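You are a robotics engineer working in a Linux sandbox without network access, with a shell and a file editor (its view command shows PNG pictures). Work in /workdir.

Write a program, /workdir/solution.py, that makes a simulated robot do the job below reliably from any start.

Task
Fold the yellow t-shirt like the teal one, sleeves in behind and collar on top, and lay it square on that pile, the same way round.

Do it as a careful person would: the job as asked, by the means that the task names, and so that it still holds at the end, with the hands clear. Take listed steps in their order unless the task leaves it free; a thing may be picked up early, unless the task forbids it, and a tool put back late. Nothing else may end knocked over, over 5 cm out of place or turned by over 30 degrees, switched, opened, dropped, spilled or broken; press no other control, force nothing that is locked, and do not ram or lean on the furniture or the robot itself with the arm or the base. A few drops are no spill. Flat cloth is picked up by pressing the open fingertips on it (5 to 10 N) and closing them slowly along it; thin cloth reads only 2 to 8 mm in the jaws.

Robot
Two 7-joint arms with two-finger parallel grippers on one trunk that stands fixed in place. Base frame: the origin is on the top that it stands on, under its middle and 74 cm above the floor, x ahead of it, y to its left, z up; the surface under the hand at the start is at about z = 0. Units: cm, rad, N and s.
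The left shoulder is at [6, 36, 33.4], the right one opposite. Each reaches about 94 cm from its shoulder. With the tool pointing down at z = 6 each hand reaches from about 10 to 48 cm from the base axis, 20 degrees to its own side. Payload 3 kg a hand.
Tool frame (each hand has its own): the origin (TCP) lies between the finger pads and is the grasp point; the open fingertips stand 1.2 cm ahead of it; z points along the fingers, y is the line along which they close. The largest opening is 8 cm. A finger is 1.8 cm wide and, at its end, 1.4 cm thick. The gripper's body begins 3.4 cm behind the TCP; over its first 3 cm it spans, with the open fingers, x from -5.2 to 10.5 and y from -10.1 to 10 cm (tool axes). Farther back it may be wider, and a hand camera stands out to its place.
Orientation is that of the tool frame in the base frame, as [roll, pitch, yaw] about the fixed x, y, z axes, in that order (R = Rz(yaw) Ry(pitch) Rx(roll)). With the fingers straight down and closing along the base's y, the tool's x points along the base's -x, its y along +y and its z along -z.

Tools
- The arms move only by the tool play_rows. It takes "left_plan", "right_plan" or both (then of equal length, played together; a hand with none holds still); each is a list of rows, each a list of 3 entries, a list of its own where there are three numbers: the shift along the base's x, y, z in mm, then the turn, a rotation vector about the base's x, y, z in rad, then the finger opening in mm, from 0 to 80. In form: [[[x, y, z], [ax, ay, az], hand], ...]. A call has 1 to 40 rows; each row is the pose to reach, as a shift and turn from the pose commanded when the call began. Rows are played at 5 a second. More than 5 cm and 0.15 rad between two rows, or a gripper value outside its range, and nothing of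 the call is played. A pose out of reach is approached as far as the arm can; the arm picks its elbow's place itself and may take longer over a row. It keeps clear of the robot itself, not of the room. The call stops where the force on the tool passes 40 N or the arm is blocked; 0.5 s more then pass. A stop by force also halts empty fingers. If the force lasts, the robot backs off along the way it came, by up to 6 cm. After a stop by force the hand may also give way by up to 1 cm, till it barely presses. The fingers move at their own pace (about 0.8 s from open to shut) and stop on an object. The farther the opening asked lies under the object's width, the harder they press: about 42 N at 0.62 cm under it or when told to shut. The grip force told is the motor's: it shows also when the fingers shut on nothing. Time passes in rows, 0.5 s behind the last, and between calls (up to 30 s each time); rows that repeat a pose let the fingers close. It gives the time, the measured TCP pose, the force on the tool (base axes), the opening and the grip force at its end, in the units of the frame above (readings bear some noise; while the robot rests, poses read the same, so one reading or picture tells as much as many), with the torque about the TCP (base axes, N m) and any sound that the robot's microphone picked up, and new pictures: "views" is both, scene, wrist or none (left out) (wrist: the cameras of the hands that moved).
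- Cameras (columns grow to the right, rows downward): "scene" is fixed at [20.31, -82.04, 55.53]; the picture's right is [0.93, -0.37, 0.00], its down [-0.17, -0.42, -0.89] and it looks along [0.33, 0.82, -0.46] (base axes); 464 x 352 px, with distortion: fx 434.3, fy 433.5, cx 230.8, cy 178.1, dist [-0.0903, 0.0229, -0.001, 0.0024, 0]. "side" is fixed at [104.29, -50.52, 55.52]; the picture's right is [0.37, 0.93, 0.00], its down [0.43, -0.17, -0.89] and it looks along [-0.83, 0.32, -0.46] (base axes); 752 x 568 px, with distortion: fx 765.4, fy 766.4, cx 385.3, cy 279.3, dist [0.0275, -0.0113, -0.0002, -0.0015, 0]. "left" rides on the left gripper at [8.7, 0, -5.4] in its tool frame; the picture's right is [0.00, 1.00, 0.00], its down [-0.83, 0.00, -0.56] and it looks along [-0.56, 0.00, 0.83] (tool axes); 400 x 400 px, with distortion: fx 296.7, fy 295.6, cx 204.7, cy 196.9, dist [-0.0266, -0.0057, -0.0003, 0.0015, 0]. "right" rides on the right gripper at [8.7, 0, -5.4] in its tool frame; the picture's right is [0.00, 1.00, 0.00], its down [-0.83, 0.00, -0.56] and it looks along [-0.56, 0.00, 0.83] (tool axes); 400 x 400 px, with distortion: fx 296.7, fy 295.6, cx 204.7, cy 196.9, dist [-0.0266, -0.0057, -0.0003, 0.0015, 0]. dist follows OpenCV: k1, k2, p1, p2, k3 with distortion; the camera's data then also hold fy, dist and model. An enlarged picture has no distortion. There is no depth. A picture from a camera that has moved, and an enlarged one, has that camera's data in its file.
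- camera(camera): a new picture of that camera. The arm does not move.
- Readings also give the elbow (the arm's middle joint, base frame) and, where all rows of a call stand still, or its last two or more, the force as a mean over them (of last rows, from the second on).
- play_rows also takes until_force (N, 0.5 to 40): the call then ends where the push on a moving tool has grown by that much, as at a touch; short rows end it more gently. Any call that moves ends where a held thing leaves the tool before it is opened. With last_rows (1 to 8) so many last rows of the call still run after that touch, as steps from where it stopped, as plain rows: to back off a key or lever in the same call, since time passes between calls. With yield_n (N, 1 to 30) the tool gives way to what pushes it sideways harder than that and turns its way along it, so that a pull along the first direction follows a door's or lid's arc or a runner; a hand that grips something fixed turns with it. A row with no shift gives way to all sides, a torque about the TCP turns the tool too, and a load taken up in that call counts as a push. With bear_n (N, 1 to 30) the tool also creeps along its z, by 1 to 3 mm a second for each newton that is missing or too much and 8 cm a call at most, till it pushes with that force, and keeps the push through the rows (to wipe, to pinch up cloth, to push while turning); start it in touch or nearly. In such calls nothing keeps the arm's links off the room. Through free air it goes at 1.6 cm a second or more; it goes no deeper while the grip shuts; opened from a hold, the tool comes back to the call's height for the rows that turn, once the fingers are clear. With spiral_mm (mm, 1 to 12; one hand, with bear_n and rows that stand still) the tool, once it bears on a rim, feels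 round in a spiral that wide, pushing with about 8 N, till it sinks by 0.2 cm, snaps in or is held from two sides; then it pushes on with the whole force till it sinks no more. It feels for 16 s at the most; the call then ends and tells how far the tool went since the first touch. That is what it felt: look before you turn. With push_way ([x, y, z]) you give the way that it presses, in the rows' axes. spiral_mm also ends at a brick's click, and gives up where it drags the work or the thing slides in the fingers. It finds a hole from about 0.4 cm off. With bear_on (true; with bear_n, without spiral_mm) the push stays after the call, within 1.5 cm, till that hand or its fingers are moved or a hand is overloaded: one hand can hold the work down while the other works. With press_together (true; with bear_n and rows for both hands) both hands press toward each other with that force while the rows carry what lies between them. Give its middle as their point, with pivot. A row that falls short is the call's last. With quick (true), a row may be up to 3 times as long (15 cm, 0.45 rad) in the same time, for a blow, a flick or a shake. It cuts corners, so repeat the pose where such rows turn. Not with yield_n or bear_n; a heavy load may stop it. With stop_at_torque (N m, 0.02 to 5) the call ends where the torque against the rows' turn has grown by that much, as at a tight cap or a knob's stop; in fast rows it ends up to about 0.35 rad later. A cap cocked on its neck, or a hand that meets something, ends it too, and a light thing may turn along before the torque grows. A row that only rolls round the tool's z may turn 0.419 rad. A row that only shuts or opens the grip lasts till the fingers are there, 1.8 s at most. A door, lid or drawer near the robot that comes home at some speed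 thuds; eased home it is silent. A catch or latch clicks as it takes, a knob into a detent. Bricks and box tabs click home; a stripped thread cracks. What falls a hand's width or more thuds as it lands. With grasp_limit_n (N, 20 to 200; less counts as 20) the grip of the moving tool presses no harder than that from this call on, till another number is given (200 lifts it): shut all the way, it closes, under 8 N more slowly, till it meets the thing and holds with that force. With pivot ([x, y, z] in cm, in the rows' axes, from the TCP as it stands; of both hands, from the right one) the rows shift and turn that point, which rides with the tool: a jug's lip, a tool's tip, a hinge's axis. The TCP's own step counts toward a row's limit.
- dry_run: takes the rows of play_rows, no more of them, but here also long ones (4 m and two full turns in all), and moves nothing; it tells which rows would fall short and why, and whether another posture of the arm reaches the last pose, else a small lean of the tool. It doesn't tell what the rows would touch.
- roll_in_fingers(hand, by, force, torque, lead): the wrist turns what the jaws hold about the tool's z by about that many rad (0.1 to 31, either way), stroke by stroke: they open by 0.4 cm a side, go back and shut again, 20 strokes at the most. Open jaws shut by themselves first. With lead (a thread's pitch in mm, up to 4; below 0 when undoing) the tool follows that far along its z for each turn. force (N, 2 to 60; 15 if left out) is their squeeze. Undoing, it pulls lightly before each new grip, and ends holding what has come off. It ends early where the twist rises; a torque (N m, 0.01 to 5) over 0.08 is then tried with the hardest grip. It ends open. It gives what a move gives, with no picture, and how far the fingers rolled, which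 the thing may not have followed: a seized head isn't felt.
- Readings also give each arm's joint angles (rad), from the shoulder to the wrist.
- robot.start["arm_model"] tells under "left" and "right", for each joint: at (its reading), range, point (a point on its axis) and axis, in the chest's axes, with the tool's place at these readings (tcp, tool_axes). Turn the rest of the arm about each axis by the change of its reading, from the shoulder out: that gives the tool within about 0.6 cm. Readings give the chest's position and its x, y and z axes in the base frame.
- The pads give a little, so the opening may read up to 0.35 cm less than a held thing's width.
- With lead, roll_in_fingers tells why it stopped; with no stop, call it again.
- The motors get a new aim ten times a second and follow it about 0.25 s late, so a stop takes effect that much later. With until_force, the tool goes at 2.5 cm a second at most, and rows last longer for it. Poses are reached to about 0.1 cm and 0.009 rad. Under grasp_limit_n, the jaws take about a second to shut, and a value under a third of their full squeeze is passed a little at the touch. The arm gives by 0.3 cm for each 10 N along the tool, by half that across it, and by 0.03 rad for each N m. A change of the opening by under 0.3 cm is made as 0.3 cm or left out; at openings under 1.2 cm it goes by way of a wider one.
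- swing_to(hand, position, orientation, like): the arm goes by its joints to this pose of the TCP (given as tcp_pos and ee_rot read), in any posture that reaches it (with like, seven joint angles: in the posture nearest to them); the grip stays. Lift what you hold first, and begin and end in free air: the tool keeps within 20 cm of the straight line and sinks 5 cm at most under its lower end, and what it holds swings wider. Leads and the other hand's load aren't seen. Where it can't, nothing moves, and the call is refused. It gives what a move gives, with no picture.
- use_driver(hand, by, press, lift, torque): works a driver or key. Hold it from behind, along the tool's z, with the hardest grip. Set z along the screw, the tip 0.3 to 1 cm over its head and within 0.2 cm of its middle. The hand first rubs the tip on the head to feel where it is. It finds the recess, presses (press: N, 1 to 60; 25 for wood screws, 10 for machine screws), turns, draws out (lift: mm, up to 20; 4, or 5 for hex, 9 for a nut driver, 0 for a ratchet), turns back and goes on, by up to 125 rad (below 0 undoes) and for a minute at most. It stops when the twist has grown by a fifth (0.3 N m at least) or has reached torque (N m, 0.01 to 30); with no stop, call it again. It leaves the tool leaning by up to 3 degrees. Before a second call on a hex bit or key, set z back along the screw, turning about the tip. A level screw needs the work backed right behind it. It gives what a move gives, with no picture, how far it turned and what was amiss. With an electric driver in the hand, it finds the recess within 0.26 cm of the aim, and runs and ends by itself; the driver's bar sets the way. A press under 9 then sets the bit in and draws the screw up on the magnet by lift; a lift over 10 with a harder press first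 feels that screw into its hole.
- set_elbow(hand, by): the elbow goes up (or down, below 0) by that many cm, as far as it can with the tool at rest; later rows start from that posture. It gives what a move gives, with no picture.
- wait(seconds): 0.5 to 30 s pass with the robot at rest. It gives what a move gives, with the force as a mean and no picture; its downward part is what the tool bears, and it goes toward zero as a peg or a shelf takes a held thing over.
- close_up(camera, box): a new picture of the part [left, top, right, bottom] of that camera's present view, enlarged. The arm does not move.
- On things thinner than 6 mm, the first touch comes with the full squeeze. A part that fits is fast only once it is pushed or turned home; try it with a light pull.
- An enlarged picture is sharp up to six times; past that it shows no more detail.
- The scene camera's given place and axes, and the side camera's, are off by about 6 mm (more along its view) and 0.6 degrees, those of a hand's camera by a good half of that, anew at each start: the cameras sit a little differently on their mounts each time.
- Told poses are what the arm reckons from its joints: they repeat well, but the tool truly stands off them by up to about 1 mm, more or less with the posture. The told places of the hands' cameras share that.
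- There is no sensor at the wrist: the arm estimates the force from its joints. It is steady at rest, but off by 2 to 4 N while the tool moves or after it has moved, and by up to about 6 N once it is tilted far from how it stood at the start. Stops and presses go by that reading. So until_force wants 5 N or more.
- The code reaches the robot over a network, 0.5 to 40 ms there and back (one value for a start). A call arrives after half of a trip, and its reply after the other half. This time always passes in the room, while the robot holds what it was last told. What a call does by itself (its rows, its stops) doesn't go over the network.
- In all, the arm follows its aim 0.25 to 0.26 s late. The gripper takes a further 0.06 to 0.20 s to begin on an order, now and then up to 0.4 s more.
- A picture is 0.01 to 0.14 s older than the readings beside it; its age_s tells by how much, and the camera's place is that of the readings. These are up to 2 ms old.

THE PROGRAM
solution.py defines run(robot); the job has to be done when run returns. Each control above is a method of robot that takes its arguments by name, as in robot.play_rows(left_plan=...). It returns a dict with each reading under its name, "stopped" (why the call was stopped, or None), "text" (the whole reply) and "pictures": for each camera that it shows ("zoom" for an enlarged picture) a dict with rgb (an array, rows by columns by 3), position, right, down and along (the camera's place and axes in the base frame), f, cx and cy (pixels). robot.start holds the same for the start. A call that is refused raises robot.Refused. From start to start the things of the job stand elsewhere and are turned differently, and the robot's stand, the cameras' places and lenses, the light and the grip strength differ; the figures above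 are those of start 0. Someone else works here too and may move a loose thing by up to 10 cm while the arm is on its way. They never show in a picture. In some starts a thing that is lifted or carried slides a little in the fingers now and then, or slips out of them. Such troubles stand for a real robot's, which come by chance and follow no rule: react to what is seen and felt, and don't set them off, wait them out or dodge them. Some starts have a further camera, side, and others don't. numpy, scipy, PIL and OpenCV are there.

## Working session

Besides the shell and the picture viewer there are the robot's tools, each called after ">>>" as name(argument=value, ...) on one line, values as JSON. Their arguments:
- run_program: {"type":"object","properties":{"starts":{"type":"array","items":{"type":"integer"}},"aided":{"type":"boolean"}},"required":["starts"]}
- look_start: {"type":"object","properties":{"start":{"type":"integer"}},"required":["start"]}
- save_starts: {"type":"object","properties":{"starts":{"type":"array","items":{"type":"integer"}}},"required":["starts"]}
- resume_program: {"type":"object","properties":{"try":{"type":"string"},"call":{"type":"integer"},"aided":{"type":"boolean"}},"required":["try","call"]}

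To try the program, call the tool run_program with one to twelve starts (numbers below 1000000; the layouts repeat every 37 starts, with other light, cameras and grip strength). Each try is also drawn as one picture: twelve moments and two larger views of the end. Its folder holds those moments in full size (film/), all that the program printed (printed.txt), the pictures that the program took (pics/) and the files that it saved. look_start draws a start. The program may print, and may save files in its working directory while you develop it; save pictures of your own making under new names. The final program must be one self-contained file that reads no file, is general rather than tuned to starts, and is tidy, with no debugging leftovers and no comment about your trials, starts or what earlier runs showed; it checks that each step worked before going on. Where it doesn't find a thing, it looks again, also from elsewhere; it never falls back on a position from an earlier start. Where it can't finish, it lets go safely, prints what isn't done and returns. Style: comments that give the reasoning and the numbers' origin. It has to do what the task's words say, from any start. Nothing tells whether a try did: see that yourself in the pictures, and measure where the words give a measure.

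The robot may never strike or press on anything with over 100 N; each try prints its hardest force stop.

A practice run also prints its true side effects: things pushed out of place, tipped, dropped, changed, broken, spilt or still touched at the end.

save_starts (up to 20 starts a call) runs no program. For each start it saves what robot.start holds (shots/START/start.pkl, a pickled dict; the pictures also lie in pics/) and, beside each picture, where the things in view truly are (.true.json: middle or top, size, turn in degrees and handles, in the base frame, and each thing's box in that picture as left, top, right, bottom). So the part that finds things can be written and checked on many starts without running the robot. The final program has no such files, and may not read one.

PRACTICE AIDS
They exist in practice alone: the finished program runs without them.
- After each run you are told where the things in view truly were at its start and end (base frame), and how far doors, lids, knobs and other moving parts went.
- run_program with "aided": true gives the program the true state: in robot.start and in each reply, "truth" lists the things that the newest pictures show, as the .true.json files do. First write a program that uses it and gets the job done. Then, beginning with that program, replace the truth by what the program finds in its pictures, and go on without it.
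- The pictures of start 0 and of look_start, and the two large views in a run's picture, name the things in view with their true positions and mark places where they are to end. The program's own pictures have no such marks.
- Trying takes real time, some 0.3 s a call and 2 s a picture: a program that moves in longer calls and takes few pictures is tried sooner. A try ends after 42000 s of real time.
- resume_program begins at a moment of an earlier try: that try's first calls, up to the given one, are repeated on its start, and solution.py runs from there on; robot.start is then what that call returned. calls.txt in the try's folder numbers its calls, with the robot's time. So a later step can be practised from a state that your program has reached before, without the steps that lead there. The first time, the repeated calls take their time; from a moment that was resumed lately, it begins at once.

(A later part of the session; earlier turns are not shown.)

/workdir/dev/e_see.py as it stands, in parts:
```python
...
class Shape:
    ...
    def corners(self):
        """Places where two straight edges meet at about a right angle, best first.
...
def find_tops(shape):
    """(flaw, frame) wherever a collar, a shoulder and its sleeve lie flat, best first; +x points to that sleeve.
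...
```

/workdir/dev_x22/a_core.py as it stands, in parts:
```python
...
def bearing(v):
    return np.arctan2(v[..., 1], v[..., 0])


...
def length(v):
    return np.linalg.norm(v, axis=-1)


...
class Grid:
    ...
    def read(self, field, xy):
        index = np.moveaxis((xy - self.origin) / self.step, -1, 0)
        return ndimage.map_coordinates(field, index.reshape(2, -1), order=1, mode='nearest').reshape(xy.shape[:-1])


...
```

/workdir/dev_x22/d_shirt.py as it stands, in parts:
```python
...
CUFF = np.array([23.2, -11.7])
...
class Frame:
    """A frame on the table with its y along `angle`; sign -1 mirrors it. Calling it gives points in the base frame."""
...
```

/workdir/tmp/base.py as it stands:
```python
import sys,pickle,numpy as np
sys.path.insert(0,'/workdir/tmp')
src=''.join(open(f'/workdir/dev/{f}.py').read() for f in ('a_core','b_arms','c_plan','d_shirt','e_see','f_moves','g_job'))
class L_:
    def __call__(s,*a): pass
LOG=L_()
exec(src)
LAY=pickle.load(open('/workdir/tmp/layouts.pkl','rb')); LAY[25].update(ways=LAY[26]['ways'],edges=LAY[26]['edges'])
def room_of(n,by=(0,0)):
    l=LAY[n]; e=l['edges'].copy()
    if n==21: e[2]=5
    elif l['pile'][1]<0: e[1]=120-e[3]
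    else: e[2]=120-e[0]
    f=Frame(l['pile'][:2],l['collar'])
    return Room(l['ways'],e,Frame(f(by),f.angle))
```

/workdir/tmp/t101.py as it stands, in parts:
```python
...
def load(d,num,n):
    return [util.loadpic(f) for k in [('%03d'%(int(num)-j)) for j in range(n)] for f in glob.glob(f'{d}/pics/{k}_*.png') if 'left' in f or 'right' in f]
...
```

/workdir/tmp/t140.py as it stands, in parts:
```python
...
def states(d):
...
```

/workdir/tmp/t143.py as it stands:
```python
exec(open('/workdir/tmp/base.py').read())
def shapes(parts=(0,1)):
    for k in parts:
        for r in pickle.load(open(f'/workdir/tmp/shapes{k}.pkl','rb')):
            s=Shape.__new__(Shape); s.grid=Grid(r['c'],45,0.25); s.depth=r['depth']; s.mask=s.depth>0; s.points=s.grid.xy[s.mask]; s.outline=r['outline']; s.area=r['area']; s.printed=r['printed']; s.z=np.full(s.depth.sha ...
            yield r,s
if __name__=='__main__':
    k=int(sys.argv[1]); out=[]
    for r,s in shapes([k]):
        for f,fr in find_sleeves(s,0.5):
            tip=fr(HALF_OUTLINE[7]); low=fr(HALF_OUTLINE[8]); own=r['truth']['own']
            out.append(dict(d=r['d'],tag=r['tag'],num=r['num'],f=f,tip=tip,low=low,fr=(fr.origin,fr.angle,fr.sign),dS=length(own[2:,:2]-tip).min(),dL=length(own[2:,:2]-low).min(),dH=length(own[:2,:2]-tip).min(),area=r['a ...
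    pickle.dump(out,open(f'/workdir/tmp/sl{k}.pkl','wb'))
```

View /workdir/tmp/b.png

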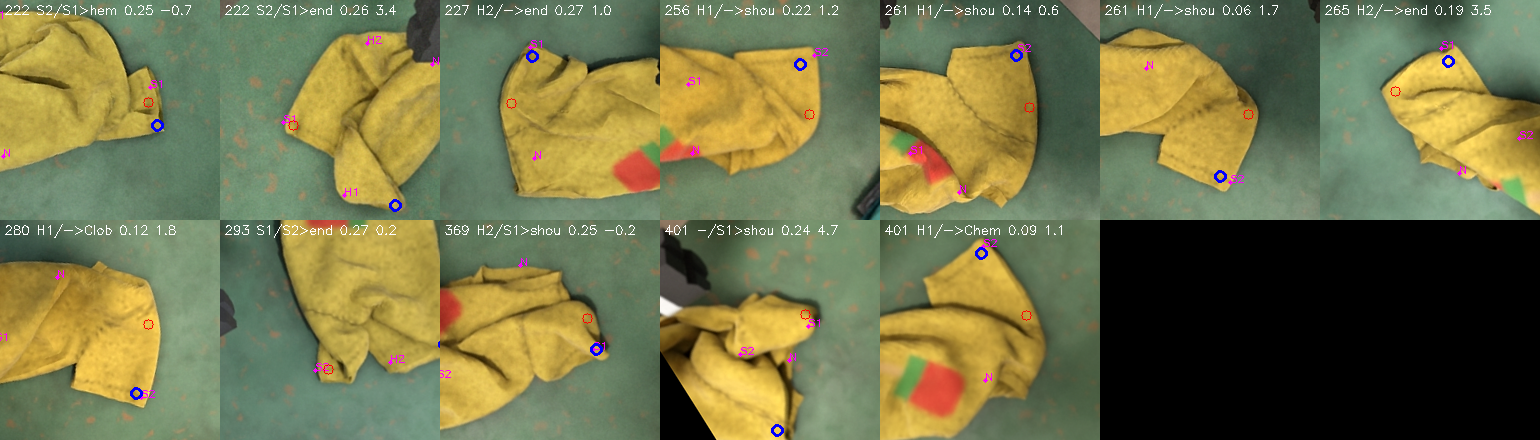

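View /workdir/tmp/a.png

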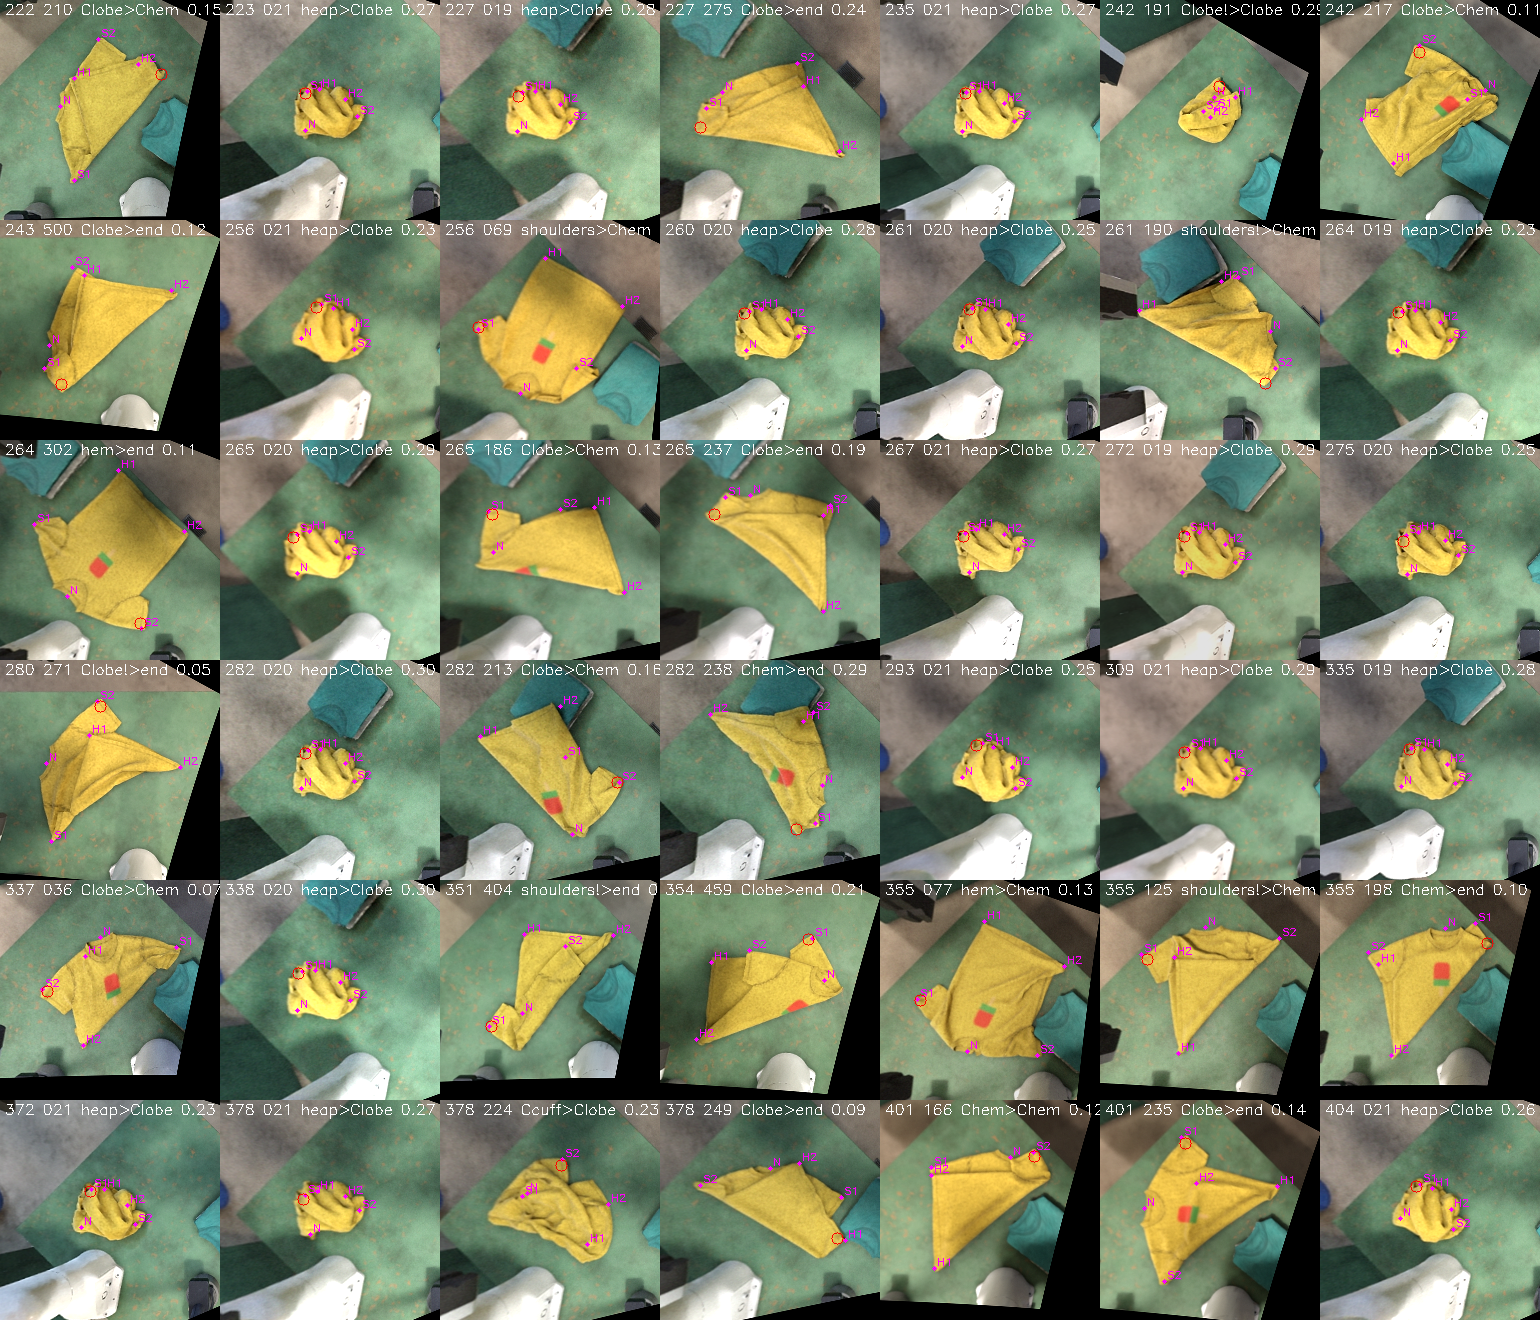

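```bash
cd /workdir; cat > tmp/t145.py <<'E'
import sys
part=int(sys.argv[1])
exec(open('/workdir/tmp/t143.py').read().split("if __name__")[0])
out=[]
for r,s in shapes([part]):
    if 'LOOK' not in r['tag'] or s.area<480: continue
    tops=find_tops(s); cs=[c for c in s.corners() if c.flaw<1.6 and all(length(c.apex-t(CUFF))>11 for _,t in tops)]
    col=[]
    for a,b in itertools.permutations(cs,2):
        frame=Frame(b.apex,bearing(a.apex-b.apex)+np.pi/2)
        d=length(a.apex-b.apex)
        if 19<d<35 and all(frame.axes[1]@sum(c.edges)>0.6 for c in (a,b)):
            H=r['truth']['own'][:2,:2]
            col.append(dict(d=d,line=min(abs(c.edges@frame.axes[0]).max() for c in (a,b)),fl=(a.flaw,b.flaw),err=[length(H-c.apex).min() for c in (a,b)]))
    out.append(dict(d=r['d'],num=r['num'],area=s.area,printed=s.printed,pairs=col,tops=[f for f,_ in tops]))
pickle.dump(out,open(f'/workdir/tmp/hp{part}.pkl','wb'))
E
(OMP_NUM_THREADS=1 python tmp/t145.py 0 &) ; OMP_NUM_THREADS=1 python tmp/t145.py 1; sleep 6; cat > tmp/t146.py <<'E'
import sys,pickle
sys.path.insert(0,'/workdir/tmp')
from t140 import *
R={(r['d'],r['num']):r for k in (0,1) for r in pickle.load(open(f'/workdir/tmp/hp{k}.pkl','rb'))}
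for d in sorted(glob.glob('/workdir/runs/03[0-3]_start*')):
    for s in states(d):
        r=R.get((d[9:],s['num']))
        if not r or s['next'] in ('SIDE',): continue
        for p in r['pairs']:
            now=27.5<p['d']<33.5 and p['line']>0.982 and min(p['fl'])<0.8 and max(p['fl'])<1.2
            if now and s['next']=='hem' and max(p['err'])<3: continue
            if p['line']>0.93 and min(p['fl'])<0.9: print(d[-3:],s['num'],(s['prev']+'>'+s['next']).ljust(20),'area',round(r['area']),'print',round(r['printed']),'d %.1f line %.3f'%(p['d'],p['line']),np.round(p['fl'],2),'err',np.round(p['err'],1),'NOW' if now else '','TRUE' if max(p['err'])<3.5 else '')
E
python tmp/t146.py
```

```text
222 210 Clobe>Chem           area 823 print 0 d 24.5 line 0.986 [0.54 0.87] err [15.2  9.7]  
222 297 Ccuff>end            area 1111 print 0 d 33.5 line 0.951 [0.23 1.57] err [ 0.5 33.6]  
222 297 Ccuff>end            area 1111 print 0 d 32.3 line 0.999 [0.27 0.23] err [0.4 0.5] NOW TRUE
222 297 Ccuff>end            area 1111 print 0 d 33.7 line 0.957 [1.23 0.27] err [33.3  0.4]  
223 214 Clobe>hem            area 892 print 0 d 19.6 line 0.998 [0.37 0.65] err [42.3 34.3]  
223 214 Clobe>hem            area 892 print 0 d 34.9 line 0.956 [0.65 0.53] err [34.3  1.1]  
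227 086 shoulders>hem        area 1304 print 35 d 28.3 line 0.989 [0.45 0.76] err [0.6 3.9] NOW 
227 086 shoulders>hem        area 1304 print 35 d 30.4 line 0.940 [0.76 1.1 ] err [ 3.9 26.9]  
227 225 Clobe>Chem           area 886 print 0 d 21.9 line 0.995 [0.33 0.51] err [41.8 29. ]  
227 225 Clobe>Chem           area 886 print 0 d 30.9 line 0.999 [0.5  1.01] err [3.4 5.2] NOW 
227 250 Chem>Clobe           area 865 print 0 d 31.2 line 1.000 [0.43 0.72] err [3.4 3.3] NOW TRUE
227 250 Chem>Clobe           area 865 print 0 d 20.6 line 0.994 [0.48 0.47] err [41.3 31. ]  
235 073 shoulders>hem        area 1239 print 32 d 29.0 line 0.994 [0.84 0.98] err [37.6 37.6]  
235 095 hem>Chem             area 1320 print 35 d 33.4 line 0.954 [0.23 1.15] err [ 0.8 33.6]  
235 095 hem>Chem             area 1320 print 35 d 31.5 line 1.000 [0.33 0.23] err [0.6 0.8] NOW TRUE
235 138 shoulders>Chem       area 1045 print 27 d 26.3 line 0.998 [0.44 0.39] err [5.2 0.8]  
235 179 shoulders>hem        area 1317 print 37 d 31.6 line 0.991 [0.58 0.2 ] err [3.2 0.7] NOW TRUE
235 197 hem>Chem             area 1330 print 37 d 31.4 line 0.999 [0.53 0.28] err [1.6 0.7] NOW TRUE
235 237 shoulders>end        area 1339 print 38 d 31.4 line 0.998 [0.48 0.21] err [1.4 0.6] NOW TRUE
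242 217 Clobe>Chem           area 978 print 41 d 27.0 line 0.954 [0.26 1.3 ] err [5.  5.2]  
242 242 Chem>Clobe           area 842 print 0 d 28.9 line 0.970 [0.56 1.11] err [ 6.9 31.7]  
242 242 Chem>Clobe           area 842 print 0 d 30.8 line 0.998 [1.01 0.56] err [7.2 6.9] NOW 
242 267 Clobe>end            area 835 print 0 d 31.2 line 0.987 [0.76 0.38] err [6.  5.8] NOW 
243 193 Clobe>Chem           area 700 print 0 d 29.0 line 1.000 [0.79 0.53] err [1.8 0.4] NOW TRUE
256 069 shoulders>Chem       area 1336 print 39 d 31.6 line 0.984 [0.45 0.4 ] err [1.4 2.9] NOW TRUE
256 279 shoulders>Chem       area 1172 print 37 d 29.0 line 0.991 [0.38 0.65] err [0.7 3. ] NOW TRUE
256 322 shoulders>end        area 1024 print 22 d 31.9 line 0.996 [0.3  0.31] err [0.4 0. ] NOW TRUE
256 322 shoulders>end        area 1024 print 22 d 33.5 line 0.941 [1.52 0.3 ] err [33.2  0.4]  
260 199 Clobe>end            area 766 print 1 d 20.8 line 0.998 [1.1  0.52] err [29.7 38.8]  
261 149 shoulders>Chem       area 969 print 0 d 20.5 line 1.000 [0.37 0.29] err [10.5  1. ]  
261 149 shoulders>Chem       area 969 print 0 d 25.3 line 0.970 [1.17 0.79] err [37.2 36.1]  
261 216 Chem>end             area 1024 print 0 d 30.9 line 0.997 [0.4  0.33] err [0.5 0.6] NOW TRUE
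261 216 Chem>end             area 1024 print 0 d 31.7 line 0.935 [1.26 0.4 ] err [32.2  0.5]  
264 107 shoulders>Ccuff      area 1313 print 35 d 30.2 line 0.996 [0.28 1.05] err [0.7 5.1] NOW 
264 168 shoulders>Chem       area 1294 print 33 d 29.6 line 0.995 [0.84 0.76] err [1.5 3.5] NOW TRUE
264 284 hem>hem              area 1368 print 0 d 34.7 line 0.965 [0.31 0.73] err [ 1.3 34.1]  
264 284 hem>hem              area 1368 print 0 d 32.7 line 0.967 [1.55 0.29] err [32.1  0.7]  
264 302 hem>end              area 1437 print 37 d 30.6 line 0.995 [0.3  0.39] err [0.7 1.4] NOW TRUE
265 186 Clobe>Chem           area 891 print 0 d 20.0 line 0.998 [0.37 0.74] err [42.4 34.9]  
265 186 Clobe>Chem           area 891 print 0 d 30.2 line 1.000 [0.51 0.9 ] err [0.4 0.7] NOW TRUE
267 117 hem>Chem             area 1304 print 36 d 29.4 line 0.999 [0.38 0.28] err [3.1 2.1] NOW TRUE
267 117 hem>Chem             area 1304 print 36 d 34.8 line 0.999 [1.15 0.38] err [35.4  3.1]  
272 050 Clobe>Chem           area 983 print 0 d 30.1 line 0.999 [0.45 0.4 ] err [0.3 0.6] NOW TRUE
272 134 Clobe>Clobe          area 1175 print 41 d 29.5 line 0.996 [0.43 0.29] err [0.9 0.6] NOW TRUE
272 134 Clobe>Clobe          area 1175 print 41 d 34.4 line 0.943 [1.42 0.43] err [34.5  0.9]  
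272 160 Clobe>hem            area 953 print 0 d 26.7 line 0.987 [0.33 0.73] err [ 0.8 26.3]  
272 160 Clobe>hem            area 953 print 0 d 32.8 line 0.943 [1.34 0.37] err [32.7  0.8]  
272 179 hem>shoulders        area 1361 print 39 d 30.6 line 1.000 [0.32 0.32] err [0.5 1. ] NOW TRUE
272 179 hem>shoulders        area 1361 print 39 d 34.9 line 0.964 [0.32 0.68] err [ 1.  35.7]  
272 196 shoulders>end        area 1332 print 38 d 31.7 line 1.000 [0.29 0.21] err [0.6 0.6] NOW TRUE
280 142 hem>hem              area 1373 print 0 d 33.2 line 0.979 [0.45 0.79] err [ 3.  30.4]  
280 142 hem>hem              area 1373 print 0 d 31.1 line 1.000 [0.47 0.45] err [1.5 3. ] NOW TRUE
282 053 Clobe>Chem           area 1011 print 0 d 32.4 line 0.999 [0.37 0.37] err [0.4 0.1] NOW TRUE
282 213 Clobe>Chem           area 950 print 24 d 33.8 line 0.958 [0.4  0.94] err [ 1.6 32.5]  
282 213 Clobe>Chem           area 950 print 24 d 27.8 line 0.999 [0.52 0.4 ] err [1.3 1.6] NOW TRUE
282 213 Clobe>Chem           area 950 print 24 d 24.5 line 0.998 [0.94 0.82] err [32.5 44.2]  
293 276 Ccuff>end            area 1117 print 0 d 33.7 line 0.954 [0.38 1.26] err [ 0.6 34.3]  
293 276 Ccuff>end            area 1117 print 0 d 32.0 line 0.999 [0.39 0.38] err [0.6 0.6] NOW TRUE
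293 276 Ccuff>end            area 1117 print 0 d 32.4 line 0.933 [1.37 0.39] err [32.8  0.6]  
309 051 Clobe>hem            area 1059 print 19 d 32.6 line 0.966 [0.4 1.6] err [ 0.4 32.9]  
337 066 Chem>hem             area 1049 print 0 d 33.3 line 0.965 [1.47 0.28] err [33.6  0.3]  
344 055 shoulders>hem        area 1264 print 35 d 33.4 line 0.994 [1.42 0.3 ] err [33.2  0.3]  
346 051 Clobe>hem            area 1049 print 0 d 32.5 line 0.954 [1.37 0.37] err [32.8  0.6]  
351 346 Clobe>Ccuff          area 1026 print 0 d 25.5 line 0.999 [0.42 1.02] err [0.6 3.4]  TRUE
351 404 shoulders!>end       area 692 print 0 d 28.0 line 1.000 [0.69 1.22] err [0.9 2. ]  TRUE
351 404 shoulders!>end       area 692 print 0 d 34.0 line 0.962 [0.72 0.69] err [33.2  0.9]  
354 459 Clobe>end            area 863 print 1 d 28.3 line 0.998 [0.81 0.34] err [1.7 1.9] NOW TRUE
354 459 Clobe>end            area 863 print 1 d 21.5 line 0.998 [0.96 0.58] err [33.2 42.3]  
355 077 hem>Chem             area 1257 print 36 d 29.6 line 0.999 [0.39 0.7 ] err [0.5 0.8] NOW TRUE
355 077 hem>Chem             area 1257 print 36 d 33.8 line 0.951 [0.75 0.39] err [34.2  0.5]  
355 125 shoulders!>Chem      area 864 print 0 d 33.1 line 0.961 [1.27 0.63] err [ 0.8 11.5]  
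355 171 shoulders>Chem       area 1154 print 38 d 29.1 line 0.999 [0.86 1.53] err [36.5 37.4]  
355 171 shoulders>Chem       area 1154 print 38 d 28.5 line 0.992 [1.1  0.27] err [0.8 1. ] NOW TRUE
369 054 shoulders>Chem       area 1202 print 40 d 29.5 line 0.990 [1.02 0.24] err [1.3 1.8] NOW TRUE
372 076 Clobe!>hem           area 978 print 0 d 27.5 line 0.978 [0.3  1.07] err [0.5 1. ]  TRUE
378 088 hem>Chem             area 1294 print 39 d 29.4 line 0.999 [0.26 0.26] err [1.  0.8] NOW TRUE
378 117 Chem!>Clobe          area 1284 print 39 d 27.4 line 1.000 [0.45 0.33] err [1.  0.3]  TRUE
378 144 Clobe>hem            area 1042 print 0 d 27.1 line 0.972 [1.02 0.35] err [26.9  1.5]  
394 036 Clobe>Clobe          area 778 print 33 d 21.4 line 0.951 [0.52 1.02] err [13.7  8.4]  
394 065 Clobe>hem            area 961 print 0 d 25.9 line 0.992 [0.33 1.01] err [ 0.3 26.1]  
401 037 Clobe>hem            area 1039 print 0 d 31.0 line 0.948 [1.48 0.32] err [31.5  0.7]  
401 140 shoulders>Chem       area 1170 print 38 d 25.8 line 1.000 [0.31 0.37] err [0.2 2.5]  TRUE
401 166 Chem>Chem            area 856 print 0 d 34.2 line 0.994 [1.56 0.49] err [1.7 2.1]  TRUE
401 192 Chem>hem             area 654 print 2 d 33.4 line 0.999 [0.55 1.23] err [1.2 1.2]  TRUE
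404 051 Clobe>hem            area 1075 print 26 d 33.2 line 0.964 [0.29 1.23] err [ 0.4 33.6]  
```

```bash
cd /workdir; ls dev; wc -l dev/*.py; cat build.sh; cat final.py
```

```text
a_core.py
air.py
b_arms.py
base0.py
c_plan.py
d_shirt.py
dry.py
e_see.py
f_moves.py
g_job.py
log.py
x10.py
x11.py
x12.py
x13.py
x14.py
x15.py
x16.py
x17.py
x2.py
x3.py
x4.py
x5.py
x6.py
x7.py
x7a.py
x8.py
x9.py
z_run.py
   169 dev/a_core.py
    75 dev/air.py
   155 dev/b_arms.py
    46 dev/base0.py
   225 dev/c_plan.py
   397 dev/d_shirt.py
    26 dev/dry.py
   298 dev/e_see.py
   301 dev/f_moves.py
   480 dev/g_job.py
    28 dev/log.py
    66 dev/x10.py
    19 dev/x11.py
    32 dev/x12.py
    90 dev/x13.py
    53 dev/x14.py
    43 dev/x15.py
    39 dev/x16.py
    47 dev/x17.py
    62 dev/x2.py
    27 dev/x3.py
   209 dev/x4.py
   189 dev/x5.py
   334 dev/x6.py
    18 dev/x7.py
    40 dev/x7a.py
    43 dev/x8.py
    20 dev/x9.py
     4 dev/z_run.py
  3535 total
#!/bin/sh
cd /workdir; cat dev/a_core.py dev/log.py dev/b_arms.py dev/c_plan.py dev/d_shirt.py dev/e_see.py dev/f_moves.py dev/g_job.py > solution.py
for f in "$@"; do cat dev/$f.py >> solution.py; done
"""Builds the final solution.py from dev/: no log module, no LOG lines."""
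import re,sys
src=''.join(open(f'/workdir/dev/{f}.py').read() for f in ('a_core','b_arms','c_plan','d_shirt','e_see','f_moves','g_job','z_run'))
src=''.join(l for l in src.splitlines(True) if not re.match(r'\s*LOG[.(]',l))
assert 'LOG' not in src and 'FORCE' not in src
compile(src,'solution.py','exec')
open(sys.argv[1] if len(sys.argv)>1 else '/workdir/solution.py','w').write(src)
print(src.count('\n'),'lines; longest',max(map(len,src.splitlines())))
```

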